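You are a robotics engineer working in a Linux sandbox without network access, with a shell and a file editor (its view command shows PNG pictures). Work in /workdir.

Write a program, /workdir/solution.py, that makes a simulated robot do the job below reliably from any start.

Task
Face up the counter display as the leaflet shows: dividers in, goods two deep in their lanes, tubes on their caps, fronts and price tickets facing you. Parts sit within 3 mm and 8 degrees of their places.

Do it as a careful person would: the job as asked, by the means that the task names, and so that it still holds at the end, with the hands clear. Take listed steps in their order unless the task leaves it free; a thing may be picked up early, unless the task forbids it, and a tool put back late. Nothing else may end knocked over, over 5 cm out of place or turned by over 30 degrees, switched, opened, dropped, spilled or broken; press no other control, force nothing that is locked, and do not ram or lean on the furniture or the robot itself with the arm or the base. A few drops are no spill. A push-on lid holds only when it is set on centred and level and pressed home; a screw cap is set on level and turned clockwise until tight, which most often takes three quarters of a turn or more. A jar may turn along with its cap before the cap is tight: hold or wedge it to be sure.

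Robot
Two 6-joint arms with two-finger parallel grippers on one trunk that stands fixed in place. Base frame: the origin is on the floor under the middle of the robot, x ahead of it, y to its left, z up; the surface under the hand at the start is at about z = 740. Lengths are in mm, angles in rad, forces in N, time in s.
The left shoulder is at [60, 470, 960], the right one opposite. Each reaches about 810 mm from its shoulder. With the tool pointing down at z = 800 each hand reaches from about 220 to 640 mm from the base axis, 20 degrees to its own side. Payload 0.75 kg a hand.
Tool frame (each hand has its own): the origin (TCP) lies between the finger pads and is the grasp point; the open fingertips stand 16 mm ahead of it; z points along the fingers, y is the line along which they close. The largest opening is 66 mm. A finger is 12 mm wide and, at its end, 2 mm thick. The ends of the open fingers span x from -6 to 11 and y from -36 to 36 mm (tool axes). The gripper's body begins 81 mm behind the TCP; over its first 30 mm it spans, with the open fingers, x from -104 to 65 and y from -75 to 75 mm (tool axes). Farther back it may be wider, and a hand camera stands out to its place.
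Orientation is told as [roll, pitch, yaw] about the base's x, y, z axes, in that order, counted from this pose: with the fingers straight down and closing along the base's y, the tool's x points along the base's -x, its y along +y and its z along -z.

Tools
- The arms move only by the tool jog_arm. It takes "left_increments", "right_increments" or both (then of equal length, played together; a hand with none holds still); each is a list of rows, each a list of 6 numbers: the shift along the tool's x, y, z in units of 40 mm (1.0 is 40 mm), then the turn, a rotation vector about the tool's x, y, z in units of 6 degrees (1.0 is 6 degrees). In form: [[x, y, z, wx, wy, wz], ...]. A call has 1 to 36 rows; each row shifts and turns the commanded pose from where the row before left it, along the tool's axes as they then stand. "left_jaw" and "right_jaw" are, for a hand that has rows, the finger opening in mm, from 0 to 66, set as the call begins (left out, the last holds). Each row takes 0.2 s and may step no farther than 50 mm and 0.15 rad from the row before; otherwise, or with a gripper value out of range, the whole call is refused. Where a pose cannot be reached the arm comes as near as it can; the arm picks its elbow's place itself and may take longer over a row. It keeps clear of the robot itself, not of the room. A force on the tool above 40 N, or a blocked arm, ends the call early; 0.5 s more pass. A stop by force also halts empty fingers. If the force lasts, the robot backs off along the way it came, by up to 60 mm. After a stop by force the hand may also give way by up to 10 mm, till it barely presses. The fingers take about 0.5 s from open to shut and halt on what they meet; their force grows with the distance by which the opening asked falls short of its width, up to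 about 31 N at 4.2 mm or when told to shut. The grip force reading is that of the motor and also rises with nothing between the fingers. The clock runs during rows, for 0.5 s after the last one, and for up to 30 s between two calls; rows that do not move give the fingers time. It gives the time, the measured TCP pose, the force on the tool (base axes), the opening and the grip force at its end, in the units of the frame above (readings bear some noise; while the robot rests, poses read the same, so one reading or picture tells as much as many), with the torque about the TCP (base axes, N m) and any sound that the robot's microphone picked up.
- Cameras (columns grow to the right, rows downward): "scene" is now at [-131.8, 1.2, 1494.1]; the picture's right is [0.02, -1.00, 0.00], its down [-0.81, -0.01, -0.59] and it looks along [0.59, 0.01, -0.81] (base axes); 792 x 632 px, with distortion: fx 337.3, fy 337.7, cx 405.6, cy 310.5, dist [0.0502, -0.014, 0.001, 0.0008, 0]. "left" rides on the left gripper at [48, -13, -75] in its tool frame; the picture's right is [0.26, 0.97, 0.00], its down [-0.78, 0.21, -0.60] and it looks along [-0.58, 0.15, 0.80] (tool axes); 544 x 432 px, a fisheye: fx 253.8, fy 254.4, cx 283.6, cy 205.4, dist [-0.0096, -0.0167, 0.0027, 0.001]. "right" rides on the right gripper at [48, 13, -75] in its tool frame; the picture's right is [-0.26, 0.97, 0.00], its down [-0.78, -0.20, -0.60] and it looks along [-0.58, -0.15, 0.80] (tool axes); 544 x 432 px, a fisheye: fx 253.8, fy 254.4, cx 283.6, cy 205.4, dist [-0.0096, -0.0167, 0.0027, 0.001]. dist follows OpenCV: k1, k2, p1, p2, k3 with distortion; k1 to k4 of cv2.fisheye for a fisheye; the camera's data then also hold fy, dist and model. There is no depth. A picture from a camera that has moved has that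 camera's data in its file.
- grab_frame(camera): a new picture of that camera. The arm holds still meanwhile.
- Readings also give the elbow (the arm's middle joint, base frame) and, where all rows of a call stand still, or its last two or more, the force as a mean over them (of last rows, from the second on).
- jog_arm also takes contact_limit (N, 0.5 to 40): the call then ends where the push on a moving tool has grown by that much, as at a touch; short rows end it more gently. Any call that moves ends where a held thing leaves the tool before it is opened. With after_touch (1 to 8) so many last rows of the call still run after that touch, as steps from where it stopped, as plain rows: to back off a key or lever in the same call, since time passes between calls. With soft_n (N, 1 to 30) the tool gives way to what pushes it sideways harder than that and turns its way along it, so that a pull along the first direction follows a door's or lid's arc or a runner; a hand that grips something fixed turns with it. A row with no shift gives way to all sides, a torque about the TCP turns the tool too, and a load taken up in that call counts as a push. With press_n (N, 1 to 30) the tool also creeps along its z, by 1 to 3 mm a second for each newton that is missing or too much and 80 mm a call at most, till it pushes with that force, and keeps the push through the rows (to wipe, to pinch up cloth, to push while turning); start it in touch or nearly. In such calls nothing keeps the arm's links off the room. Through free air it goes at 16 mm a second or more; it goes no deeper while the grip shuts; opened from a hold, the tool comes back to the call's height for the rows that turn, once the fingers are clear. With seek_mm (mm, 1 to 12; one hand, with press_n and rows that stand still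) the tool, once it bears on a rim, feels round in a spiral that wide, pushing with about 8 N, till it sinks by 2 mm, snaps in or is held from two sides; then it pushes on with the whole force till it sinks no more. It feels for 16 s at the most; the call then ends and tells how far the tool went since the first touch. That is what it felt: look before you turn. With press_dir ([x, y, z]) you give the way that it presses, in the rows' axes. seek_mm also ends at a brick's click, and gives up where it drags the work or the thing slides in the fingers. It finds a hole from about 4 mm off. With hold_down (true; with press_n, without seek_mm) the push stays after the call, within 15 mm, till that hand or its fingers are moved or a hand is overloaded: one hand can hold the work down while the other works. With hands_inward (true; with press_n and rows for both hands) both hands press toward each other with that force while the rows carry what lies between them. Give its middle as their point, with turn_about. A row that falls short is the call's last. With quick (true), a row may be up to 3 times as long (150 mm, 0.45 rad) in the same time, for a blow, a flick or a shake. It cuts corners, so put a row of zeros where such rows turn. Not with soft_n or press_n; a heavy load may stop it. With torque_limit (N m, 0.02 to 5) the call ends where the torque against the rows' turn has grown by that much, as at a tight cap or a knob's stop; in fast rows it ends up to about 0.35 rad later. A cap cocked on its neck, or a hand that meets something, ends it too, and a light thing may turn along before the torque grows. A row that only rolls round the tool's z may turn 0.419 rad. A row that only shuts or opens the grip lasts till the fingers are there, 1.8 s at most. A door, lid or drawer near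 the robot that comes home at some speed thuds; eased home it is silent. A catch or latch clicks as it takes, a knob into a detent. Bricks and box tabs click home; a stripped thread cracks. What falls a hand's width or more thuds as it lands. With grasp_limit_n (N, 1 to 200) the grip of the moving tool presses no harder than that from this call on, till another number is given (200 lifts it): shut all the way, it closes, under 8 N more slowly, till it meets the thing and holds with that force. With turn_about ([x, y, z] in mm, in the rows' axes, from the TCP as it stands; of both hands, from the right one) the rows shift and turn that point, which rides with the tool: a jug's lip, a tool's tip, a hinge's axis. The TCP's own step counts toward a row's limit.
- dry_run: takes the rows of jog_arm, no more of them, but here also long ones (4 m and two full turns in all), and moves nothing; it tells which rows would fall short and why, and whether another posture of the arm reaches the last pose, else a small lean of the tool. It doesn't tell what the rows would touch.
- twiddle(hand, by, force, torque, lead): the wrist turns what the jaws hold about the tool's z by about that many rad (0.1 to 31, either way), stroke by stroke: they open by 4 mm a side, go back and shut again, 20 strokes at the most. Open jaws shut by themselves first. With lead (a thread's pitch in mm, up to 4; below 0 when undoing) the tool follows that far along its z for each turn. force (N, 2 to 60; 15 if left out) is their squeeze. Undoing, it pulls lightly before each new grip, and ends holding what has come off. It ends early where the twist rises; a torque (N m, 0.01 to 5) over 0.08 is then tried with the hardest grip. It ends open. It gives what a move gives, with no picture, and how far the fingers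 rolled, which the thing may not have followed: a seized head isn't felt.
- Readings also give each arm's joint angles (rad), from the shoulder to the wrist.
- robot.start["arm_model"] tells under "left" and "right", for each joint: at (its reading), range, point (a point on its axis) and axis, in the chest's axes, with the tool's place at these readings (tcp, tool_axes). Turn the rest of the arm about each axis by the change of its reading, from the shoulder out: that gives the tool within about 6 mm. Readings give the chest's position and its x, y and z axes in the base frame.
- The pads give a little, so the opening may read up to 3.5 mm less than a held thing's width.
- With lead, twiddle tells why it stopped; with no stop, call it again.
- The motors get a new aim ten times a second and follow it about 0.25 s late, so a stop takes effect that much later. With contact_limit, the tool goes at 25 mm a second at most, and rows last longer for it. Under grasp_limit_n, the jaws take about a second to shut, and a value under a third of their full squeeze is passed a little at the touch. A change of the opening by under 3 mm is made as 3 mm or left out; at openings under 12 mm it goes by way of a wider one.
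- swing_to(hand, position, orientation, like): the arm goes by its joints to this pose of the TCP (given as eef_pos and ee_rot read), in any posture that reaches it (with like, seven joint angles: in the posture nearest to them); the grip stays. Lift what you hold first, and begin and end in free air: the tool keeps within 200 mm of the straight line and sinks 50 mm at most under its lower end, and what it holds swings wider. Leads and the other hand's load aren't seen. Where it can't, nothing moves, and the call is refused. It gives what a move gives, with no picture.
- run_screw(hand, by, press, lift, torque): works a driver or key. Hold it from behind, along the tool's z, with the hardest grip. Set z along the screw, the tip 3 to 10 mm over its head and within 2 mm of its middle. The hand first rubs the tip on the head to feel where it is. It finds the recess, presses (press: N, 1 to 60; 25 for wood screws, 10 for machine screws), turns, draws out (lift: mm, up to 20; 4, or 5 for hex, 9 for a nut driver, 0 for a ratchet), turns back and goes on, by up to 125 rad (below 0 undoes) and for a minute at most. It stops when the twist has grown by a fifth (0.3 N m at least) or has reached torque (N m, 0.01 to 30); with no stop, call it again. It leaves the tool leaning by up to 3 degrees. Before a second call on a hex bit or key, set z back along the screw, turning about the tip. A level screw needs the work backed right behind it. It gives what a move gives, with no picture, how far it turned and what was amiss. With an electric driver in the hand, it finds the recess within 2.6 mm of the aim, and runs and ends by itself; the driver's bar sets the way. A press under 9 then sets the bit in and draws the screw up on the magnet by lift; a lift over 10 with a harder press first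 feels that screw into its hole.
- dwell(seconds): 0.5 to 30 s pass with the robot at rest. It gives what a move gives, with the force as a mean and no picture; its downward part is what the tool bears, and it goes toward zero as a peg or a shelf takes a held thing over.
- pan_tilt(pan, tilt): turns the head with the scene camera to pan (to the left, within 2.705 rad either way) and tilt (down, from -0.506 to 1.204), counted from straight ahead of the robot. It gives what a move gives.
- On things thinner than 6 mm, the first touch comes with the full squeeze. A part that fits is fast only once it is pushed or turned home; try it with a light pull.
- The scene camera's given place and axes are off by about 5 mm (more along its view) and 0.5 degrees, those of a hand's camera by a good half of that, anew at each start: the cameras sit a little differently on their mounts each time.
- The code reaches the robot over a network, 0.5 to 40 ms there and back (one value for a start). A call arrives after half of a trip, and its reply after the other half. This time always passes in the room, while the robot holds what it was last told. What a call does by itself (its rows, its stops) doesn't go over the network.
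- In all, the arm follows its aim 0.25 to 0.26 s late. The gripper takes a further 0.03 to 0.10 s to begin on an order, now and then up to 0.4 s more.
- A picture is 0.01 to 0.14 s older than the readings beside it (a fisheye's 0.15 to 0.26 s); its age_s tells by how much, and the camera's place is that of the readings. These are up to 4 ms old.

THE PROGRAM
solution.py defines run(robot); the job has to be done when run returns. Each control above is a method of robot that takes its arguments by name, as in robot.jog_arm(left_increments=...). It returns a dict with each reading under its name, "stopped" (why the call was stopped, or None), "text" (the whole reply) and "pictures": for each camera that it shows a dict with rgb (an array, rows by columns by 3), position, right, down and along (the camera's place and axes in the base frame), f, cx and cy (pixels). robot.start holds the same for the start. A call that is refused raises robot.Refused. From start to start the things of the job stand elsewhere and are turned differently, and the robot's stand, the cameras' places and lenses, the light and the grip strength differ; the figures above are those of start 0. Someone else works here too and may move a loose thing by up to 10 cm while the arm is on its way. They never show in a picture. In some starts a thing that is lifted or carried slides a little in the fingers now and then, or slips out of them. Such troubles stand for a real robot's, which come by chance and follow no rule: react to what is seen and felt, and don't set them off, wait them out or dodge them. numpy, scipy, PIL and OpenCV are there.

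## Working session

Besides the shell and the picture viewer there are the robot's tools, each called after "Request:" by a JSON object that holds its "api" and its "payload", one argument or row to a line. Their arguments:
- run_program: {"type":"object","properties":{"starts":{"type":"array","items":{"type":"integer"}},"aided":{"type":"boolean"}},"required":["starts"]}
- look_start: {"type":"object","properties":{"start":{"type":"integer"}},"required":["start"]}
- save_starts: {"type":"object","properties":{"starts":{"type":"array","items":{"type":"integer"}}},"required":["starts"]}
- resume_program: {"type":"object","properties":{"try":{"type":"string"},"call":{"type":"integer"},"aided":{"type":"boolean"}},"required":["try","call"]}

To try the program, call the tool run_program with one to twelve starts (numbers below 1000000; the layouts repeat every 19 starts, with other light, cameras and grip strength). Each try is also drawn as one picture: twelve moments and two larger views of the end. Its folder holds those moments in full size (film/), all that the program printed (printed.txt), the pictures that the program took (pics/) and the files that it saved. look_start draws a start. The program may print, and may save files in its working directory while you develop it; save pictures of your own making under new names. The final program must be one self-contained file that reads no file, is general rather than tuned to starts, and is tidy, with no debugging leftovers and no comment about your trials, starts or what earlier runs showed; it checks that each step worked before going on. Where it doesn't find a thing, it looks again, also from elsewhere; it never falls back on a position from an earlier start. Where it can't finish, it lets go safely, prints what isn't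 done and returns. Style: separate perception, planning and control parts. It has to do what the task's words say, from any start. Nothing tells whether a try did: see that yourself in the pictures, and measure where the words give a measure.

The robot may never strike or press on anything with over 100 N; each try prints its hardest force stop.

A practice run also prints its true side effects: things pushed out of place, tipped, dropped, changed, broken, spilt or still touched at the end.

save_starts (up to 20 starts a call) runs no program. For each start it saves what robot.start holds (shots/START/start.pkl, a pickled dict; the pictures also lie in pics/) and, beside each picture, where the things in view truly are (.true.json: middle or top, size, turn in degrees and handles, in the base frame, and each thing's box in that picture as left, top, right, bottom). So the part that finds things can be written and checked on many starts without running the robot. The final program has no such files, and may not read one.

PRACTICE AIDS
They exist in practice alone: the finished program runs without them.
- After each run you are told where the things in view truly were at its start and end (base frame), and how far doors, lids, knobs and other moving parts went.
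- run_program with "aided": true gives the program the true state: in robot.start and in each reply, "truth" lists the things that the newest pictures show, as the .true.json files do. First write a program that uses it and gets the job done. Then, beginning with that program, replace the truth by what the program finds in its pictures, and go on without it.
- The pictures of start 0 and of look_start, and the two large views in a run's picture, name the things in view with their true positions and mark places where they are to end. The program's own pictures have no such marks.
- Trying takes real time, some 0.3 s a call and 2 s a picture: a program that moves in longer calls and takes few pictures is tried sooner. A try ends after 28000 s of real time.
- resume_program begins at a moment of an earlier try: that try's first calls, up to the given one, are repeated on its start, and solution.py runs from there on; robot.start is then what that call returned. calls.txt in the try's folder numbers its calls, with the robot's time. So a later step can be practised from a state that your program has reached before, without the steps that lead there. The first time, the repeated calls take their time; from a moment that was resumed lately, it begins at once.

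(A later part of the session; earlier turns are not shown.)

```bash
cd /workdir && cat src/a_geometry.py src/b_models.py src/b_things.py
```

```text
"""Face up the counter display: dividers, back row, front row, price tickets.

Parts of this file: geometry, models, perception, planning, control, the job.
Lengths are in mm, angles in rad; poses are 4 x 4 matrices in the base frame.
"""
import itertools
from contextlib import suppress
from dataclasses import dataclass, replace
from functools import cached_property, lru_cache, partial

import cv2
import numpy as np
from scipy.sparse.csgraph import dijkstra
from scipy.spatial import ConvexHull
from scipy.spatial.transform import Rotation

# ======================================================================
# Geometry
# ======================================================================

DEG = np.pi / 180
UP = np.array([0.0, 0.0, 1.0])
TCP = np.zeros(3)
TOOL_DOWN = np.diag([-1.0, 1.0, -1.0])


def pose(rotation=None, position=(0, 0, 0)):
    rotation = np.eye(3) if rotation is None else rotation
    out = np.zeros(np.broadcast_shapes(np.shape(rotation)[:-2], np.shape(position)[:-1]) + (4, 4))
    out[..., :3, :3], out[..., :3, 3], out[..., 3, 3] = rotation, position, 1
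    return out


def inverse(t):
    back = np.swapaxes(t[..., :3, :3], -1, -2)
    return pose(back, -(back @ t[..., :3, 3:])[..., 0])


def transform(t, points):
    """Points moved by a pose; a stack of poses gives a stack of point lists."""
    shift = t[:3, 3] if t.ndim == 2 else t[..., None, :3, 3]
    return np.asarray(points, float) @ np.swapaxes(t[..., :3, :3], -1, -2) + shift


def shifted(t, offset):
    return pose(t[..., :3, :3], t[..., :3, 3] + offset)


def unit(v):
    v = np.asarray(v, float)
    return v / (np.linalg.norm(v, axis=-1, keepdims=True) + 1e-12)


def turn(vector):
    return cv2.Rodrigues(np.array(vector, float))[0]


def turn_vector(rotation):
    return Rotation.from_matrix(rotation).as_rotvec()


def turn_about(axis, angle):
    i, j = (axis + 1) % 3, (axis + 2) % 3
    out = np.zeros(np.shape(angle) + (3, 3))
    out[..., axis, axis] = 1
    out[..., i, i] = out[..., j, j] = np.cos(angle)
    out[..., j, i] = np.sin(angle)
    out[..., i, j] = -out[..., j, i]
    return out


turn_x, turn_y, turn_z = (partial(turn_about, axis) for axis in range(3))


def nudged(t, step, pivot=None):
    """The pose shifted by step[:3] and turned by step[3:] about a pivot, all in base axes."""
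    pivot = t[:3, 3] if pivot is None else pivot
    rotation = turn(step[3:])
    return pose(rotation @ t[:3, :3], pivot + rotation @ (t[:3, 3] - pivot) + step[:3])


def difference(a, b):
    """The step that nudges pose b onto pose a."""
    return np.r_[a[:3, 3] - b[:3, 3], turn_vector(a[:3, :3] @ b[:3, :3].T)]


def between(a, b, count):
    """Poses along the straight way from a to b, without a itself."""
    step = difference(b, a)
    return np.array([nudged(a, step * k / count) for k in range(1, count + 1)])


def standing(x, y, z, yaw=0.0):
    return pose(turn_z(yaw), np.stack(np.broadcast_arrays(x, y, z), -1))


def yaw_of(t):
    return np.arctan2(t[..., 1, 0] - t[..., 0, 1], t[..., 0, 0] + t[..., 1, 1])


def tilt_of(t):
    return np.arccos(np.clip(t[..., 2, 2], -1, 1))


def wrap(angle, period=2 * np.pi):
    return (angle + period / 2) % period - period / 2


def corners(xs, ys, zs):
    return np.array(list(itertools.product(xs, ys, zs)), float)


class Solid:
    """A convex piece of a model: its corners, face planes, edges and colour."""

    def __init__(self, points, colour=(0, 0, 0), tracked=True):
        self.points = np.asarray(points, float)
        self.colour = colour
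        self.tracked = tracked
        hull = ConvexHull(self.points)
        self.planes = np.unique(np.round(hull.equations, 6), axis=0)
        face, slot = np.nonzero(hull.neighbors > np.arange(len(hull.simplices))[:, None])
        sides = np.stack([hull.equations[face], hull.equations[hull.neighbors[face, slot]]], 1)
        bend = np.sum(sides[:, 0, :3] * sides[:, 1, :3], 1)
        real = bend < 1 - 1e-8
        self.edges = hull.simplices[face[:, None], (slot[:, None] + [1, 2]) % 3][real]
        self.sides = sides[real]
        self.sharp = bend[real] < 0.75

    def outline(self, eye):
        """The edges that bound or crease the solid as seen from a point."""
        facing = self.sides[..., :3] @ eye + self.sides[..., 3] > 0
        return self.edges[(facing[:, 0] != facing[:, 1]) | (self.sharp & facing[:, 0])]

    def surface(self, spacing):
        """Points on the corners, edges and faces, about so far apart."""
        found = [self.points]
        for a, b in self.points[self.edges]:
            found.append(np.linspace(a, b, int(np.linalg.norm(b - a) / spacing) + 2))
        for a, b, c in self.points[ConvexHull(self.points).simplices]:
            count = int(2 * max(np.linalg.norm(b - a), np.linalg.norm(c - a)) / spacing) + 1
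            u, v = np.mgrid[:count + 1, :count + 1].reshape(2, -1, 1) / count
            found.append((a + u * (b - a) + v * (c - a))[(u + v)[:, 0] <= 1])
        found = np.vstack(found)
        _, first = np.unique(np.floor(found / spacing), axis=0, return_index=True)
        return np.vstack([self.points, found[first[first >= len(self.points)]]])


def block(xs, ys, zs, *looks):
    return Solid(corners(xs, ys, zs), *looks)


class Shape:
    """A rigid model: convex solids, outlines printed on them, and a plainer hull for clearance tests.

    A motley shape bears prints that the model leaves out.
    """

    def __init__(self, solids, hull=None, marks=(), motley=False):
        self.solids, self.motley = solids, motley
        self.marks = np.concatenate([np.stack([m[:-1], m[1:]], 1) for m in marks] + [np.zeros((0, 2, 3))])
        self.hull = Shape(hull) if hull else self
        self.planes = np.vstack([s.planes for s in solids])
        self.starts = np.cumsum([0] + [len(s.planes) for s in solids[:-1]])
        self.points = np.vstack([s.points for s in solids])
        self.centre = (self.points.min(0) + self.points.max(0)) / 2
        self.radius = np.linalg.norm(self.points - self.centre, axis=1).max()

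    @cached_property
    def swatches(self):
        """Points strewn evenly over the outside in no order, their normals and colours, and the whole area."""
        rng, count = np.random.default_rng(0), 3000
        faces = [(solid, solid.points[corner], plane[:3]) for solid in self.solids
                 for hull in [ConvexHull(solid.points)] for corner, plane in zip(hull.simplices, hull.equations)]
        areas = np.array([np.linalg.norm(np.cross(b - a, c - a)) / 2 for _, (a, b, c), _ in faces])
        found = []
        for index in rng.choice(len(faces), count, p=areas / areas.sum()):
            solid, triangle, normal = faces[index]
            point = rng.dirichlet(np.ones(3)) @ triangle
            found.append([point, normal, solid.colour(point[None])[0] if callable(solid.colour) else solid.colour])
        found = np.array(found, np.float32)
        found = found[self.distance(found[:, 0] + 0.3 * found[:, 1]) > 0]
        return found[:, 0], found[:, 1], found[:, 2], areas.sum() * len(found) / count

    def distance(self, points):
        """A lower bound of each point's distance from the shape; negative inside."""
        heights = self.planes[:, :3] @ points.reshape(-1, 3).T + self.planes[:, 3:]
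        each = [heights[start:start + len(s.planes)].max(0) for s, start in zip(self.solids, self.starts)]
        return np.min(each, 0).reshape(points.shape[:-1])

    def cast(self, eye, rays):
        """Depth, colour and normal where unit rays from a point first meet the shape."""
        count = len(rays)
        depth, colour, normal = np.full(count, np.inf), np.zeros((count, 3)), np.zeros((count, 3))
        offset = self.centre - eye
        near = np.flatnonzero(offset @ offset - (rays @ offset) ** 2 < self.radius ** 2)
        if not len(near):
            return depth, colour, normal
        slope = (self.planes[:, :3] @ rays[near].T + 1e-9).astype(np.float32)
        height = (self.planes[:, :3] @ eye + self.planes[:, 3]).astype(np.float32)
        reach = -height[:, None] / slope
        entering = np.where(slope < 0, reach, -np.inf)
        leaving = np.where(slope > 0, reach, np.inf)
        for solid, start in zip(self.solids, self.starts):
            rows = slice(start, start + len(solid.planes))
            entry = entering[rows].max(0)
            hit = (entry > 0) & (entry < leaving[rows].min(0)) & (entry < depth[near])
            if hit.any():
                index = near[hit]
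                depth[index] = entry[hit]
                normal[index] = solid.planes[entering[rows][:, hit].argmax(0), :3]
                colour[index] = (solid.colour(eye + rays[index] * depth[index, None])
                                 if callable(solid.colour) else solid.colour)
        return depth, colour, normal


class Cloud:
    """Surface points in small clusters, for quick clearance tests."""

    def __init__(self, points, size=24):
        waiting, clusters = [points], []
        while waiting:
            part = waiting.pop()
            if len(part) <= size:
                clusters.append(np.resize(part, (size, 3)))
            else:
                part = part[np.argsort(part[:, np.ptp(part, axis=0).argmax()])]
                waiting += np.split(part, [size * max(1, round(len(part) / size / 2))])
        self.points = np.array(clusters)
        self.centres = (self.points.min(1) + self.points.max(1)) / 2
        self.radii = np.linalg.norm(self.points - self.centres[:, None], axis=2).max(1)

    def clearance(self, poses, bodies, limit):
        """How far the cloud is from the nearest body at each pose, up to a limit."""
        centres, least = transform(poses, self.centres), np.full(len(poses), float(limit))
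        for body in bodies:
            shape, back = body.shape.hull, inverse(body.pose)
            offset = centres - transform(body.pose, shape.centre)
            at, cluster = np.nonzero(np.sum(offset ** 2, -1) < (shape.radius + self.radii + limit) ** 2)
            near = shape.distance(transform(back, centres[at, cluster])) < self.radii[cluster] + limit
            at, cluster = at[near], cluster[near]
            if len(at):
                np.minimum.at(least, at, shape.distance(transform(back @ poses[at], self.points[cluster])).min(1))
        return least


@dataclass(eq=False)
class Body:
    """A shape at a pose, which is counted from the body that carries it, if one does."""
    shape: Shape
    local: np.ndarray
    carrier: "Body" = None

    @property
    def pose(self):
        return self.local if self.carrier is None else self.carrier.pose @ self.local

    @property
    def centre(self):
        return transform(self.pose, self.shape.centre)

    def nudge(self, step):
        self.local = nudged(self.local, step)

    def hand_over(self, carrier):
        self.local = self.pose if carrier is None else inverse(carrier.pose) @ self.pose
        self.carrier = carrier


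# ======================================================================
# Models: the robot
# ======================================================================

TABLE_Z = 740.0
IMAGE_CIRCLE = 274
WALL_COLOUR = np.array([150.0, 152.0, 148.0])
TABLE_COLOUR = (205, 195, 178)
BLACK = (62, 62, 60)
WIDE_OPEN = 66.0
SIDES = {"left": -1.0, "right": 1.0}


def finger_solids(gap):
    tip = [(7.9, 0, 16), (-1.8, 0, 16), (7.9, 1.9, 16), (-1.8, 1.9, 16),
           (19.6, 5.5, -39.5), (19.7, 23.9, -39.5), (-26.9, 6.6, -57), (-26.9, 24, -57)]
    knuckle = [(x, y, z) for y in (6.5, 27) for x, z in
               [(19, -37), (27, -41), (31, -49), (30, -56), (24, -62), (-22, -60), (-22, -52)]]
    carriage = corners((-22.5, 22), (7, 27), (-73, -57))
    return [Solid((np.array(points) + [0, gap / 2, 0]) * [1, side, 1], BLACK, points is tip)
            for side in (1, -1) for points in (tip, knuckle, carriage)]


@lru_cache(None)
def hand_shape(gap):
    """What a hand's own camera sees of it, in the tool frame."""
    return Shape(finger_solids(gap) + [block((-16, 16), (-75, 75), (-99, -72), BLACK, False)])


@lru_cache(None)
def hand_cloud(hand, gap):
    """The whole gripper with its camera and bracket, in the tool frame."""
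    rail = np.vstack([corners((-17, 17), (-76, 76), (-99, -73)), corners((-36, 32), (-25, 25), (-101, -82))])
    bracket = [(x, y, z) for y in (-24, 24) for x, z in [(-95, -91), (-113, -122), (-80, -139), (-35, -110), (-35, -132)]]
    camera = corners((30, 66), SIDES[hand] * np.array([1, 25]), (-94, -71))
    body = [Solid(rail), Solid(bracket), Solid(camera), block((-36, 22), (-20, 20), (-147, -99))]
    fingers = [solid.surface(4 if solid.tracked else 9) for solid in finger_solids(gap)]
    return Cloud(np.vstack(fingers + [solid.surface(11) for solid in body]))


ROBOT_BASE = Body(Shape([block((-300, 188), (-620, 620), (600, 838)), block((-220, -40), (-90, 90), (838, 1600))]
                        + [block((-40, 135), (y - 75, y + 75), (838, 1000)) for y in (-470, 470)]), pose())

UPPER_ARM, FOREARM, WRIST_TO_TOOL = 305.9, 300.0, 199.7
ELBOW_BEND = np.arctan2(60, 300)
JOINT_LOW = np.array([-2.0, -1.6, ELBOW_BEND + 0.22, -2.95, -1.73, -2.95])
JOINT_HIGH = np.array([2.0, 1.21, 2.85, 2.95, 1.9, 2.95])
JOINT_WEIGHT = np.array([1.5, 1.5, 1.0, 0.4, 0.6, 0.35])
ARM_RADII = np.array([45, 45, 45, 45, 38, 36, 36, 38, 42, 42, 42, 36])


class Kinematics:
    """One arm's geometry. Every method takes single joint vectors or stacks of them."""

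    def __init__(self, hand):
        self.hand, self.side = hand, SIDES[hand]
        self.shoulder = np.array([60.0, -470.0 * self.side, 960.0])

    def links(self, q):
        """The elbow, the wrist, the tool pose and the six joint axes."""
        q = np.asarray(q, float)
        waist = turn_z(self.side * q[..., 0])
        elbow = self.shoulder + (waist @ turn_y(q[..., 1] + ELBOW_BEND))[..., 2] * UPPER_ARM
        forearm = waist @ turn_y(q[..., 1] + q[..., 2]) @ turn_z(self.side * q[..., 3])
        wrist = elbow + forearm[..., 2] * FOREARM
        tool = forearm @ turn_y(q[..., 4]) @ turn_z(self.side * q[..., 5])
        axes = np.stack([self.side * waist[..., 2], waist[..., 1], waist[..., 1],
                         self.side * forearm[..., 2], forearm[..., 1], self.side * tool[..., 2]], -2)
        return elbow, wrist, pose(tool, wrist + tool[..., 2] * WRIST_TO_TOOL), axes

    def tool(self, q):
        return self.links(q)[2]

    def body(self, q):
        """A rough model of all that the arm may hide in one posture."""
        elbow, wrist, tool, _ = self.links(q)
        girth = corners(*[(-48, 48)] * 3)
        parts = [np.vstack([a + girth, b + girth]) for a, b in ((self.shoulder, elbow), (elbow, wrist))]
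        parts.append(transform(tool, np.vstack([corners((-115, 68), (-78, 78), (-200, -60)), corners((-10, 12), (-38, 38), (16,))])))
        return Body(Shape([Solid(points, BLACK, False) for points in parts], motley=True), pose())

    def jacobian(self, q, point=None):
        """Shift of a point on the tool, and turn of the tool, for each joint (6 x 6)."""
< truncated lines 353-364 >
...poses):
        """Joint angles for tool poses, one set for each way of bending the wrist; NaN beyond reach."""
        reach = poses[..., :3, 3] - poses[..., :3, 2] * WRIST_TO_TOOL - self.shoulder
        cosine = (np.sum(reach ** 2, -1) - UPPER_ARM ** 2 - FOREARM ** 2) / (2 * UPPER_ARM * FOREARM)
        bend = np.arccos(np.clip(cosine, -1, 1))
        azimuth = np.arctan2(reach[..., 1], reach[..., 0])
        lean = (np.arctan2(np.hypot(reach[..., 0], reach[..., 1]), reach[..., 2])
                - np.arctan2(FOREARM * np.sin(bend), UPPER_ARM + FOREARM * np.cos(bend)))
        w = np.swapaxes(turn_z(azimuth) @ turn_y(lean + bend), -1, -2) @ poses[..., :3, :3]
        q = np.stack([np.stack([self.side * azimuth, lean - ELBOW_BEND, bend + ELBOW_BEND,
                                self.side * np.arctan2(way * w[..., 1, 2], way * w[..., 0, 2]),
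                                way * np.arccos(np.clip(w[..., 2, 2], -1, 1)),
                                self.side * np.arctan2(way * w[..., 2, 1], -way * w[..., 2, 0])], -1)
                      for way in (1, -1)], -2)
        return np.where(np.abs(cosine)[..., None, None] < 1, q, np.nan)

    @staticmethod
    def slack(q):
        """The distance from the nearest joint limit; negative if beyond it or out of reach."""
        return np.nan_to_num(np.minimum(q - JOINT_LOW, JOINT_HIGH - q).min(-1), nan=-1.0)

    def track(self, poses, q):
        """Joint angles along a row of poses, going on from q; None if the arm cannot follow."""
        path = []
        for options in self.solve(np.asarray(poses)):
            jump = np.abs(options - q).max(1)
            if not np.min(jump) < 0.7 or self.slack(options[np.argmin(jump)]) < 0:
                return None
            q = options[np.argmin(jump)]
            path.append(q)

    def line(self, q, goal, step=8.0):
        """Joint angles along the straight way of the tool from posture q to a goal pose."""
        start = self.tool(q)
        way = difference(goal, start)
        count = 1 + int(max(np.linalg.norm(way[:3]), 200 * np.linalg.norm(way[3:])) / step)
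        return self.track(between(start, goal, count), q)


# ======================================================================
# Models: the display and the things that go into it
# ======================================================================
# The display's frame lies on the table under the middle of the ticket rack, x toward the back.
# A thing's frame lies in the middle of its foot, and its front faces -x.

DECK_Z, GROOVE_Z, SLOT_Z = 30.0, 20.0, 18.0
RACK_TOP, RACK_Z = 16.0, 4.0
TICKET_PINCH_Z = 40.0
SLOT_X, GROOVE_X, FRONT_ROW_X, BACK_ROW_X = 81.5, 168.0, 136.8, 193.7
LANE_Y = (120.0, 40.0, -40.0, -120.0)
GROOVE_Y = (80.0, 0.0, -80.0)
RACK_Y = (127.5, 42.5, -42.5, -127.5)
TABLE_X, TABLE_Y = (-128.0, 620.0), (-650.0, 650.0)


def slotted(xs, half_width, zs, colour, slot_xs, slot_ys, half_length):
    """A plate with a row of slots through it."""
    cuts = sorted([-half_width, half_width] + [y + s * half_length for y in slot_ys for s in (-1, 1)])
    return ([block(ends, (-half_width, half_width), zs, colour) for ends in zip(xs, slot_xs)]
            + [block(slot_xs, ys, zs, colour) for ys in zip(cuts[::2], cuts[1::2])])


def display_shape():
    deck, wall, rack, width = (190, 193, 198), (143, 146, 150), (132, 136, 140), (-165.8, 165.8)
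    solids = slotted((106.5, 227.8), 165.8, (0, 29.7), deck, (111.0, 224.0), GROOVE_Y, 9.25)
    solids += slotted((72.2, 106.5), 165.8, (0, 29.7), deck, (77.9, 85.1), LANE_Y, 36.3)
    solids += slotted((-13.9, 13.9), 170.4, (0, 15.9), rack, (-4.5, 4.5), RACK_Y, 37.3)
    solids += [block((109, 226), (-100, 100), (0, 19.6), (157, 161, 167)),
               block((76, 88), (-160, 160), (0, SLOT_Z), (140, 142, 150), False),
               block((-12.2, 12.2), (-192.7, 192.7), (0, 1.5), rack)]
    walls = [block((227.8, 232.7), width, (0, 99.0), wall), block((105.5, 108.25), width, (29.7, 44.9), (188, 203, 213))]
    walls += [block((108.25, 227.8), (162.3 * side, 165.8 * side), (29.7, 74.2), wall) for side in (-1, 1)]
    for y, ink in zip(LANE_Y, [(286, 172, 124), (120, 138, 202), (295, 300, 300), (135, 183, 148)]):
        solids += [block((227.5, 227.8), (y - 37, y + 37), (74.4, 94.5), ink),
                   block((72.0, 72.2), (y - 37, y + 37), (4.8, 24.8), 0.85 * np.array(ink))]
    hull = [block((72.2, 232.7), width, (0, DECK_Z)), block((-14, 14), (-171, 171), (0, RACK_TOP)),
            block((-13, 13), (-194, 194), (0, 3)), block((165, 191), (-190, 190), (0, 3))]
    return Shape(solids + walls, hull + walls)


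DISPLAY = display_shape()
TABLE = Shape([block(TABLE_X, TABLE_Y, (-1, 0), TABLE_COLOUR, False)], [block(TABLE_X, TABLE_Y, (-60, 0))])
CARTONS = Shape([block((462, 620), (side * 255, side * 610), (0, 290), (235, 185, 135), False) for side in (-1, 1)], motley=True)
LEAFLET = Shape([Solid([(x + dx, y, z) for x, z in ((-94, 0), (52, 265)) for dx in (0, 2) for y in (-210, 210)], (300, 300, 297))],
                [Solid([(x, y, z) for x, z in ((-98, 0), (98, 0), (45, 268), (60, 268)) for y in (-213, 213)])], motley=True)


def sunk_depth(point):
    """How deep a point of the display's frame lies under the top of the deck or the rack."""
    depth = DISPLAY.hull.cast(point + 40 * UP, -UP[None])[0][0]
    return 40 - depth if depth < 38 else 0.0


def rectangle(half_width, low, high):
    return np.array([(-half_width, low), (half_width, low), (half_width, high), (-half_width, high)], float)


def ellipse(half_width, low, high, count=32):
    angle = np.arange(count) * 2 * np.pi / count
    return np.c_[half_width * np.cos(angle), (low + high) / 2 + (high - low) / 2 * np.sin(angle)]


def lotus(half_width, low, high):
    half = np.array([(0, 0.04), (0.4, 0), (0.7, 0.08), (0.9, 0.27), (1, 0.52), (0.68, 0.55), (0.62, 0.86), (0.24, 0.78)])
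    return np.vstack([half, [(0, 1)], half[:0:-1] * [-1, 1]]) * [half_width, high - low] + [0, low]


def painter(colour, front, back):
    """A colour function from a ground colour and each face's prints, as (outline in y and z, ink)."""
    sheets = np.full((2, 840, 320, 3), colour, np.float32)
    for sheet, prints in zip(sheets, (front, back)):
        for outline, ink in prints:
            cv2.fillPoly(sheet, [np.rint((outline + [40, 0]) * 4).astype(np.int32)], tuple(map(float, ink)))

    def paint(points):
        column, row = np.clip(np.rint((points[:, 1:] + [40, 0]) * 4), 0, [319, 839]).astype(int).T
        return sheets[(points[:, 0] > 0).astype(int), row, column]
    return paint


def printed_line(outline, depth):
    """A closed outline in y and z laid on the surface x = depth(y, z)."""
    ends = zip(outline, np.roll(outline, -1, 0))
    flat = np.vstack([np.linspace(a, b, 2 + int(np.linalg.norm(b - a) / 6))[:-1] for a, b in ends] + [outline[:1]])
    return np.c_[np.broadcast_to(depth(*flat.T), len(flat)), flat]


def tube_section(z, width, height):
    """Half the width and half the thickness of a tube at a height."""
    rise = np.clip((z - 24) / (height - 31), 0, 1)
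    return 22 + (width / 2 - 22) * rise ** 1.08, 22 - 21 * rise ** 1.85


def tube_shape(width, height, colour, cap, accent, label):
    def rings(levels, count):
        angle = np.arange(count) * 2 * np.pi / count
        wide, thick = tube_section(np.array(levels)[:, None], width, height)
        return np.stack(np.broadcast_arrays(thick * np.cos(angle), wide * np.sin(angle), np.c_[levels]), -1).reshape(-1, 3)

    def depth(y, z):
        wide, thick = tube_section(z, width, height)
        return thick * np.sqrt(np.maximum(1 - (y / wide) ** 2, 0))

    def up(*parts):
        return 24 + (height - 24) * np.array(parts)

    band = (rectangle(40, 0, *up(0.098)), accent)
    oval, leaf = ellipse(0.345 * width, *up(0.276, 0.746)), lotus(0.106 * (height - 24), *up(0.752, 0.885))
    panel, code = rectangle(width / 3, *up(0.115, 0.905)), rectangle(14, *up(0.15, 0.25))
    rim, name, text = ellipse(0.345 * width + 0.6, *up(0.272, 0.75)), rectangle(18, *up(0.49, 0.56)), rectangle(17, *up(0.29, 0.88))
    paint = painter(colour, [band, (rim, accent), (oval, label), (name, 0.72 * np.array(label)), (leaf, accent)],
                    [band, (panel, label), (text, 0.92 * np.array(label)), (code, (205, 200, 190))])
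    crimp = corners((-1.2, 1.2), (-width / 2, width / 2), (height - 7, height))
    solids = [Solid(np.vstack([rings([0.0], 24) * [0.97, 0.97, 1], rings([2.0, 24.0], 24)]), cap),
              Solid(rings(np.linspace(24, height - 7, 8), 24), paint),
              Solid(np.vstack([crimp, corners((-1.2, 1.2), (-20, 20), (height - 40,))]), colour)]
    hull = Solid(np.vstack([rings(np.r_[0, up(0.2, 0.5, 0.75)], 12) * [1.04, 1.01, 1], crimp]))
    marks = [printed_line(outline, lambda y, z: -depth(y, z)) for outline in (oval, leaf)]
    marks += [printed_line(outline, depth) for outline in (panel, code)]
    return Shape(solids, [hull], marks)


def box_shape():
    leaf, code = lotus(18.5, 68, 93), rectangle(18, 14, 35)
    paint = painter((122, 169, 120), [(leaf, (210, 233, 186))], [(code, (203, 205, 186))])
    marks = [printed_line(leaf, lambda y, z: -22), printed_line(code, lambda y, z: 22)]
    return Shape([block((-22, 22), (-25, 25), (0, 135), paint)], marks=marks)


def divider_shape():
    blade = [(end * (43.5 + 11.5 * np.cos(a)), y, 43.5 + 11.5 * np.sin(a))
             for end in (1, -1) for a in np.linspace(0, np.pi / 2, 5) for y in (-1.9, 1.9)]
    colour = (85, 83, 80)
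    return Shape([block((-55, 55), (-7.9, 7.9), (0, 10), colour),
                  Solid(np.vstack([blade, corners((-55, 55), (-1.9, 1.9), (4,))]), colour)])


def ticket_shape(colour):
    screen = rectangle(29, 16, 44)
    return Shape([block((-2.5, 2.5), (-35, 35), (0, 52), painter(colour, [(screen, (200, 198, 182))], []))],
                 marks=[printed_line(screen, lambda y, z: -2.5)])


@dataclass
class Grasp:
    """A tool pose in a thing's frame, with the finger gap around the thing and on it.

    A grasp that steers may be begun at an angle: closing the fingers turns the thing into line.
    """
    pose: np.ndarray
    gap: float
    width: float
    cost: float
    steers: bool = False


def grasps_at(point, azimuths, tilts, gap, width, cost=0.0, steers=False):
    """Grasps with the fingers closing level; the tool leans toward an azimuth, camera uppermost."""
    return [Grasp(pose(turn_z(a * DEG) @ turn_y(-t * DEG) @ turn_x(np.pi), point), gap, width,
                  cost + (t < 0) * 0.4 + abs(wrap(a, 90)) / 60, steers)
            for a in azimuths for t in tilts]


def tube_grasps(width, height):
    wide, thick = tube_section(92, width, height)
    body = [g for a in range(0, 360, 15) for g in grasps_at(
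        (0, 0, 92), (a,), (56, 62, 68, 75, 82), WIDE_OPEN, 2 * np.hypot(wide * np.cos(a * DEG), thick * np.sin(a * DEG)))]
    return (body + grasps_at((0, 0, height + 1), (90, -90), (-25, -12, 0, 12, 25), 28, 6, 0.5, True)
            + grasps_at((0, 0, height - 6), (90, -90), (38, 50, 62, 74, 86), 28, 6, 1.0, True))


def box_grasps():
    tilts = (-25, -12, 0, 12, 25, 38, 50, 62, 74, 86)
    return (grasps_at((0, 0, 116), (0, 180), tilts, WIDE_OPEN, 50) + grasps_at((0, 0, 116), (90, -90), tilts, 62, 44, 0.2))


def divider_grasps():
    return [g for x in (0, -20, 20, -38, 38) for g in grasps_at((x, 0, 47), (0, 180), (-20, 0, 15, 30, 42, 54), 28, 3.8, (x / 30) ** 2)]


def ticket_grasps():
    """Grasps of the top edge with just the fingertips."""
    grasps = [g for y in (0, -18, 18) for tilt in range(-48, 49, 12)
              for g in grasps_at((0, y, TICKET_PINCH_Z), (90, -90), (tilt,), 20, 5, abs(y) / 30 + (tilt / 40) ** 2)]
    return [replace(g, pose=g.pose @ pose(None, (0, 0, -16))) for g in grasps]


@dataclass(eq=False)
class Kind:
    """A sort of thing: its looks, how to take it, its mass in kg and the turn after which it looks the same."""
    name: str
    shape: Shape
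    grasps: list
    mass: float
    period: float = 2 * np.pi
    round: bool = False

    @cached_property
    def cloud(self):
        return Cloud(np.vstack([solid.surface(7) for solid in self.shape.hull.solids]))

    @cached_property
    def tools(self):
        return np.array([grasp.pose for grasp in self.grasps])


def tube(name, width, height, mass, *colours):
    body = Body(tube_shape(width, height, *colours), pose())
    grasps = [g for g in tube_grasps(width, height)
              if min(hand_cloud(hand, g.gap).clearance(g.pose[None], [body], 5)[0] for hand in SIDES) > 3]
    return Kind(f"{name} tube", body.shape, grasps, mass, round=True)


DIVIDER = Kind("lane divider", divider_shape(), divider_grasps(), 0.03, np.pi)
GOODS = (tube("orange", 67, 190, 0.1, (276, 150, 78), (105, 115, 93), (105, 125, 98), (284, 264, 228)),
         tube("navy", 70, 200, 0.1, (88, 95, 130), (195, 143, 120), (235, 175, 155), (269, 260, 250)),
         tube("white", 66, 170, 0.1, (282, 282, 266), (123, 100, 78), (140, 180, 120), (246, 262, 229)),
         Kind("green serum box", box_shape(), box_grasps(), 0.1))
TICKETS = tuple(Kind(f"{name} price ticket", ticket_shape(colour), ticket_grasps(), 0.02) for name, colour in
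                [("orange", (245, 150, 100)), ("blue", (88, 102, 165)), ("white", (255, 255, 250)), ("green", (110, 158, 120))])
STOCK = TICKETS + 2 * (GOODS[0], GOODS[1], GOODS[3]) + 3 * (DIVIDER,) + 2 * (GOODS[2],)


@dataclass(eq=False)
class Place:
    """Where a kind of thing belongs, in which step, from how high it is lowered there and how deep it sinks."""
    name: str
    kind: Kind
    local: np.ndarray
    step: int
    lift: float
    depth: float = 0.0


PLACES = ([Place(f"groove {n}", DIVIDER, standing(GROOVE_X, y, GROOVE_Z), 1, 38, DECK_Z - GROOVE_Z) for n, y in enumerate(GROOVE_Y, 1)]
          + [Place(f"{row} of lane {n}", kind, standing(x, y, DECK_Z), step, 56)
             for row, x, step in (("back", BACK_ROW_X, 2), ("front", FRONT_ROW_X, 3))
             for n, (kind, y) in enumerate(zip(GOODS, LANE_Y), 1)]
          + [Place(f"slot {n}", kind, standing(SLOT_X, y, SLOT_Z), 4, 30, DECK_Z - SLOT_Z) for n, (kind, y) in enumerate(zip(TICKETS, LANE_Y), 1)])


@dataclass(eq=False)
class Thing(Body):
    """One of the things of the job; place is set once it has been put there.

    A missing thing keeps the pose at which it was last seen. votes is the pictures' evidence for each trial yaw;
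    confirmed tells that a hand's camera has seen it well; looks counts the pictures taken to make sure of it.
    """
    kind: Kind = None
    place: Place = None
    missing: bool = False
    votes: np.ndarray = None
    confirmed: bool = False
    looks: int = 0

    @property
    def is_loose(self):
        """Whether it stands on the bare table, where anyone may move it."""
        return self.place is None and self.carrier is None and not self.missing and self.kind not in TICKETS
```

```bash
cd /workdir && cat src/g_arm.py src/h_rig.py
```

```text
# ======================================================================
# Control: one arm
# ======================================================================

SAG_PER_TORQUE = np.array([0.0, 2.85, 1.55, 11.0, 5.0, 0.0]) * 1e-3
SAG_PER_LOAD = np.array([0.0, 10.0, 8.0, 10.0, 10.0, 0.0]) * 1e-3
PLAY = np.array([3.0, 8.5, 6.0, 3.8, 3.8, 3.6]) * 1e-3
PLAY_PER_TORQUE = np.array([0.0, 1.4, 0.7, 0.0, 0.0, 0.0]) * 1e-3
SCATTER = np.array([0.7, 1.6, 1.8, 1.2, 1.5, 1.2]) * 1e-3
JOINT_SETS = np.array(list(itertools.product((0.0, 1.0), repeat=6))[1:])
MISS_WEIGHT = np.array([1.0, 1.0, 0.3, 22.0, 22.0, 40.0])
SHOULDER = np.eye(6)[1]
LEAST_BEND = 0.068


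class Trouble(Exception):
    """A step did not work as planned."""


class FellShort(Trouble):
    """An arm came to rest before the end of its rows, without having met anything."""


def off_straight(last, aims):
    """The aims, changed so that the wrist keeps off its straight posture or steps across it in one row."""
    def bent(aim, angle):
        return np.r_[aim[:4], np.copysign(max(abs(angle), LEAST_BEND), angle), aim[5]]

    for aim in aims:
        if aim[4] * last[4] < 0:
            middle = last + (aim - last) * last[4] / (last[4] - aim[4])
            yield from (bent(middle, np.copysign(0, end[4])) for end in (last, aim))
        last = bent(aim, aim[4])
        yield last


class Arm:
    """Moves one arm through true postures, leading its motors by their errors, sag and friction."""

    def __init__(self, robot, sense):
        self.robot, self.sense = robot, sense
        self.hand, self.model = sense.name, sense.model
        self.drift, self.aim = np.zeros(6), None
        self.read(robot.start)

    @property
    def q(self):
        return self.sense.q

    @property
    def pose(self):
        return self.sense.body.pose

    def read(self, reply):
        turned = Rotation.from_euler("xyz", reply[f"{self.hand}_ee_rot"]).as_matrix()
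        self.reading = pose(turned @ TOOL_DOWN, reply[f"{self.hand}_eef_pos"])
        self.gap = float(reply[f"{self.hand}_finger_gap"])
        q = np.delete(np.array(reply[f"{self.hand}_joint angles"], float), 2)
        weight = np.array([1, 1, 1, 120, 120, 120])[:, None]
        slope = self.model.jacobian(q) * weight
        miss = difference(self.reading, self.model.tool(q)) * weight[:, 0]
        self.sense.motors = q + np.linalg.solve(slope.T @ slope + 3000 * np.eye(6), slope.T @ miss)
        self.sense.body.shape = hand_shape(round(self.gap))
        self.sense.update()
        if reply.get("stopped"):
            self.aim = None
            raise Trouble(f"the {self.hand} arm was stopped: {reply['stopped']}")
        if "out of reach" in reply["text"]:
            self.aim = None
            raise FellShort(f"the {self.hand} arm did not get there")

    def sag(self, q):
        """How far the joints rest beyond their aim in the middle of their play."""
        own, loaded = self.model.torques(q), self.model.torques(q, self.sense.payload)
        return SAG_PER_TORQUE * own + SAG_PER_LOAD * (loaded - own) + self.drift

    def play(self, q):
        """How far an aim may stray either way before friction lets the joint follow."""
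        return PLAY + PLAY_PER_TORQUE * np.abs(self.model.torques(q, self.sense.payload))

    def rest(self):
        """The present aim; after a stop it is set anew where the motors are."""
        if self.aim is None:
            with suppress(Trouble):
                self.swing(self.sense.motors - self.sag(self.sense.motors))
        return self.sense.motors if self.aim is None else self.aim

    def strain(self):
        """How far the tool is held above the height at which its aim would leave it in free air."""
        motors = self.sense.motors
        return (self.model.tool(motors) - self.model.tool(self.rest() + self.sag(motors)))[2, 3]

    def jog(self, aims, **options):
        """Send motor aims as rows of tool increments."""
        rows, self.aim = [], self.rest()
        for aim in off_straight(self.aim, aims):
            for count in itertools.count(1):
                poses = self.model.tool(np.linspace(self.aim, aim, count + 1))
                steps = inverse(poses[:-1]) @ poses[1:]
                steps = np.c_[steps[:, :3, 3], turn_vector(steps[:, :3, :3])]
                if np.all(np.linalg.norm(steps.reshape(-1, 2, 3), axis=2) < (48, 0.145)):
                    break
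            rows += (steps / np.repeat([40, 6 * DEG], 3)).tolist()
            self.aim = aim
        for first in range(0, len(rows), 36):
            self.read(self.robot.jog_arm(**{f"{self.hand}_increments": rows[first:first + 36]}, **options))

    def swing(self, aim):
        goal = self.model.tool(aim)
        try:
            reply = self.robot.swing_to(
                hand=self.hand, position=goal[:3, 3].tolist(), like=np.insert(aim, 2, 0).tolist(),
                orientation=Rotation.from_matrix(goal[:3, :3] @ TOOL_DOWN).as_euler("xyz").tolist())
        except self.robot.Refused as refusal:
            raise Trouble(f"the {self.hand} arm cannot go there: {refusal}") from None
        self.aim = aim
        self.read(reply)

    def follow(self, postures):
        """Pass through postures, one a row, and rest in the middle of the joints' play."""
        rest = self.rest()
        offset = rest - self.sense.motors + self.sag(self.sense.motors)
        start, aims, way = self.sense.motors, [], np.zeros(6)
        last = start.copy()
        for q in map(self.sense.motors_for, postures):
            moves = np.abs(q - last) > 8e-4
            way[moves], last[moves] = np.sign(q - last)[moves], q[moves]
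            middle = q - self.sag(q) + offset * np.exp(-np.linalg.norm(q - start) / 0.06)
            if not aims:
                aims.append(rest + way * self.play(q))
            aims.append(middle + way * self.play(q))
        self.jog(aims + [aims[-1], middle])
        return np.abs(way) * (self.sense.motors - q)

    def slide(self, *poses, step=8.0):
        """Move the tool along straight lines through poses."""
        path = [self.q]
        for goal in poses:
            line = self.model.line(path[-1], goal, step)
            if line is None:
                raise Trouble(f"the {self.hand} arm cannot follow a straight line there")
            path += list(line)
        self.follow(path[1:])

    def travel(self, postures):
        """Go straight from posture to posture."""
        for goal in postures:
            start = self.q
            tools = self.model.tool(np.linspace(start, goal, 20))
            steps = inverse(tools[:-1]) @ tools[1:]
            count = 2 + int(max(np.linalg.norm(steps[:, :3, 3], axis=1).sum() / 35,
                                np.linalg.norm(turn_vector(steps[:, :3, :3]), axis=1).sum() / 0.11,
                                np.abs(goal - start).max() / 0.15))
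            part = np.arange(1, count + 1) / count
            miss = self.follow(start + (part - np.sin(2 * np.pi * part) / 20)[:, None] * (goal - start))
            self.drift += 0.08 * np.clip(miss, -0.02, 0.02)

    def miss(self, goal, point, height=0.0):
        """How far a point of the tool is from where the goal pose has it, and what each joint does to that.

        With a height, the point is to hover that high, such that the shoulder alone would lower it there.
        """
        at = transform(self.pose, point)
        slope = self.model.jacobian(self.q, at)
        miss, mix = np.r_[transform(goal, point) - at, difference(goal, self.pose)[3:]], np.eye(6)
        if height:
            mix[:, 2] = -slope[:, 1] / slope[2, 1]
            mix[2, 2] = 1
        mix *= MISS_WEIGHT[:, None]
        return mix @ miss + height * MISS_WEIGHT * np.eye(6)[2], mix @ slope

    def trim(self, goal, point, within, height=0.0, tries=8):
        """Edge toward a goal, each time with the few joints that promise to end nearest."""
        for _ in range(tries):
            miss, slope = self.miss(goal, point, height)
            if np.linalg.norm(miss) < within:
                break
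            slopes = slope * JOINT_SETS[:, None, :]
            steps = np.linalg.solve(np.swapaxes(slopes, 1, 2) @ slopes + 300 * np.eye(6), (miss @ slopes)[..., None])[..., 0]
            left = np.sum((steps @ slope.T - miss) ** 2, 1) + np.sum((slopes * SCATTER) ** 2, (1, 2))
            step = 0.85 * steps[np.argmin(left)]
            middle = self.rest() + step
            self.jog([middle + 0.85 * np.sign(step) * self.play(self.q)] * 2 + [middle])

    def lower(self, distance, point):
        """Lower a point of the tool, or raise it, with the shoulder alone."""
        step = -distance / self.model.jacobian(self.q, transform(self.pose, point))[2, 1] * SHOULDER
        start, lead = self.rest(), np.sign(step) * self.play(self.q)
        self.jog(list(np.linspace(start, start + step, 2 + int(abs(distance) / 3)) + lead) + [start + step + lead, start + step])

    def set_jaw(self, gap):
        self.jog([self.rest()] * 4, **{f"{self.hand}_jaw": float(gap)})


# ======================================================================
# Control: travelling and looking
# ======================================================================

PARK = np.array([-0.6, -0.6, 1.9, 0.0, 1.5, 0.0])
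HEAD_POSES = ((0.0, 0.9), (0.25, 0.8), (-0.25, 0.8), (0.0, 1.05))
SEARCH_POINTS = ((290, 120), (290, -120), (110, 300), (110, -300), (-60, 150), (-60, -150), (330, 350), (330, -350),
                 (20, 480), (20, -480), (160, 0))
LOOKS_AROUND = 4


class Rig:
    """Both arms and all cameras: takes the arms through free air and keeps the scene up to date."""

    def __init__(self, robot):
        self.robot, self.rng = robot, np.random.default_rng(0)
        self.scene = Scene()
        self.finder, self.planner = Finder(self.scene), Planner(self.scene, self.rng)
        self.arms = {hand: Arm(robot, HandSense(hand, self.scene.belief)) for hand in SIDES}
        self.head = None
        self.search_points = itertools.cycle(SEARCH_POINTS)
        for hand, arm in self.arms.items():
            arm.sense.find_mount(robot.start["pictures"][hand], arm.reading)

    def mover(self, arm, but=()):
        held = [thing for thing in self.scene.things if thing.carrier is arm.sense.body]
        load = (held[0].kind.cloud, held[0].local) if held else ()
        return Mover(arm.model, self.scene.bodies(but=[*held, *but]), arm.gap, *load)

    def route(self, arm, goal):
        """A free way to a posture; it passes above all things if both its ends are that high."""
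        mover = self.mover(arm)
        high = replace(mover, bodies=mover.bodies + [Body(ANY_THING, self.scene.table.pose)])
        for option in ([high] if high.clearance(np.array([arm.q, goal])).min() > 15 else []) + [mover]:
            route = option.route(arm.q, goal, self.rng)
            if route is not None:
                return route
        raise Trouble(f"the {arm.hand} arm finds no free way")

    def go(self, arm, q):
        """Travel to a posture, with the other arm out of the way."""
        for other in self.arms.values():
            if other is not arm:
                self.park(other)
        self.travel(arm, q)

    def park(self, *arms):
        for arm in arms or self.arms.values():
            if np.abs(arm.q - PARK).max() > 0.15:
                self.travel(arm, PARK)

    def travel(self, arm, q):
        for _ in range(3):
            with suppress(FellShort):
                return arm.travel(self.route(arm, q))
        raise Trouble(f"the {arm.hand} arm does not get there")

    def withdraw(self, arm):
        """Draw a hand back or up from among the things, along the roomiest straight line."""
        back = -arm.pose[:3, 2]
        tools = [shifted(arm.pose, length * unit(way)) for length in (90, 45) for way in (back, 2 * back + UP, back + 2 * UP, UP)]
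        tool = self.mover(arm).roomiest(arm.q, tools)
        if tool is not None:
            with suppress(Trouble):
                arm.slide(tool)

    def picture(self, camera):
        return View(self.robot.grab_frame(camera=camera)["pictures"][camera])

    def look(self, sense, **options):
        """Learn from a new picture; gives for each body that should show how well it does."""
        arms = [arm.model.body(arm.q) for arm in self.arms.values() if arm.sense is not sense]
        return self.finder.look(sense, self.picture(sense.name), arms, **options)

    def inspect(self, point, distance=280.0, azimuth=None, suspects=()):
        """Look at a point from above all things, with the hand that gets there most easily."""
        for arm in sorted(self.arms.values(), key=lambda arm: np.linalg.norm(arm.pose[:2, 3] - point[:2])):
            q = self.planner.vantage(arm.sense, point, arm.q, distance, azimuth)
            if q is not None:
                with suppress(Trouble):
                    self.go(arm, q)
                    return self.look(arm.sense, thorough=True, suspects=suspects)
        return {}

    def survey(self):
        """Find the display, let each hand learn its errors there, and take stock of the table."""
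        self.park()
        for pan, tilt in HEAD_POSES:
            self.robot.pan_tilt(pan=pan, tilt=tilt)
            view = self.picture("scene")
            self.head = HeadSense(view, self.scene.belief)
            if self.finder.find_display(self.head, view):
                break
        else:
            raise Trouble("the display is not to be seen")
        for arm in self.arms.values():
            q = self.planner.vantage(arm.sense, transform(self.scene.display.pose, (100, 0, 30)), arm.q, 330)
            if q is not None:
                self.go(arm, q)
                self.look(arm.sense)
        self.finder.look(self.head, view, thorough=True)
        self.head.learns = False

    def find_all(self):
        """Look from one place after another until every thing is found, and which way it faces is clear."""
        for _ in range(len(STOCK) * LOOKS_AROUND):
            unsure = [thing for thing in self.scene.things if thing.place is None and not is_sure(thing)
                      and thing.looks < LOOKS_AROUND + thing.missing * len(SEARCH_POINTS)]
            if not unsure:
                break
            thing = min(unsure, key=lambda thing: (
                thing.missing, min(np.linalg.norm(thing.centre - arm.pose[:3, 3]) for arm in self.arms.values())))
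            count, thing.looks = thing.looks, thing.looks + 1
            if not thing.missing:
                self.inspect(thing.centre, 280, yaw_of(thing.pose) + np.pi * count if 0 < count < 3 else None, [thing])
            elif count == 0:
                self.park()
                self.look(self.head, thorough=True)
            elif count < LOOKS_AROUND and thing.pose[2, 3] > 0:
                self.inspect(thing.centre, 330, (count - 2) * 1.2)
            else:
                self.inspect(transform(self.scene.display.pose, (*next(self.search_points), 60)), 330)
```

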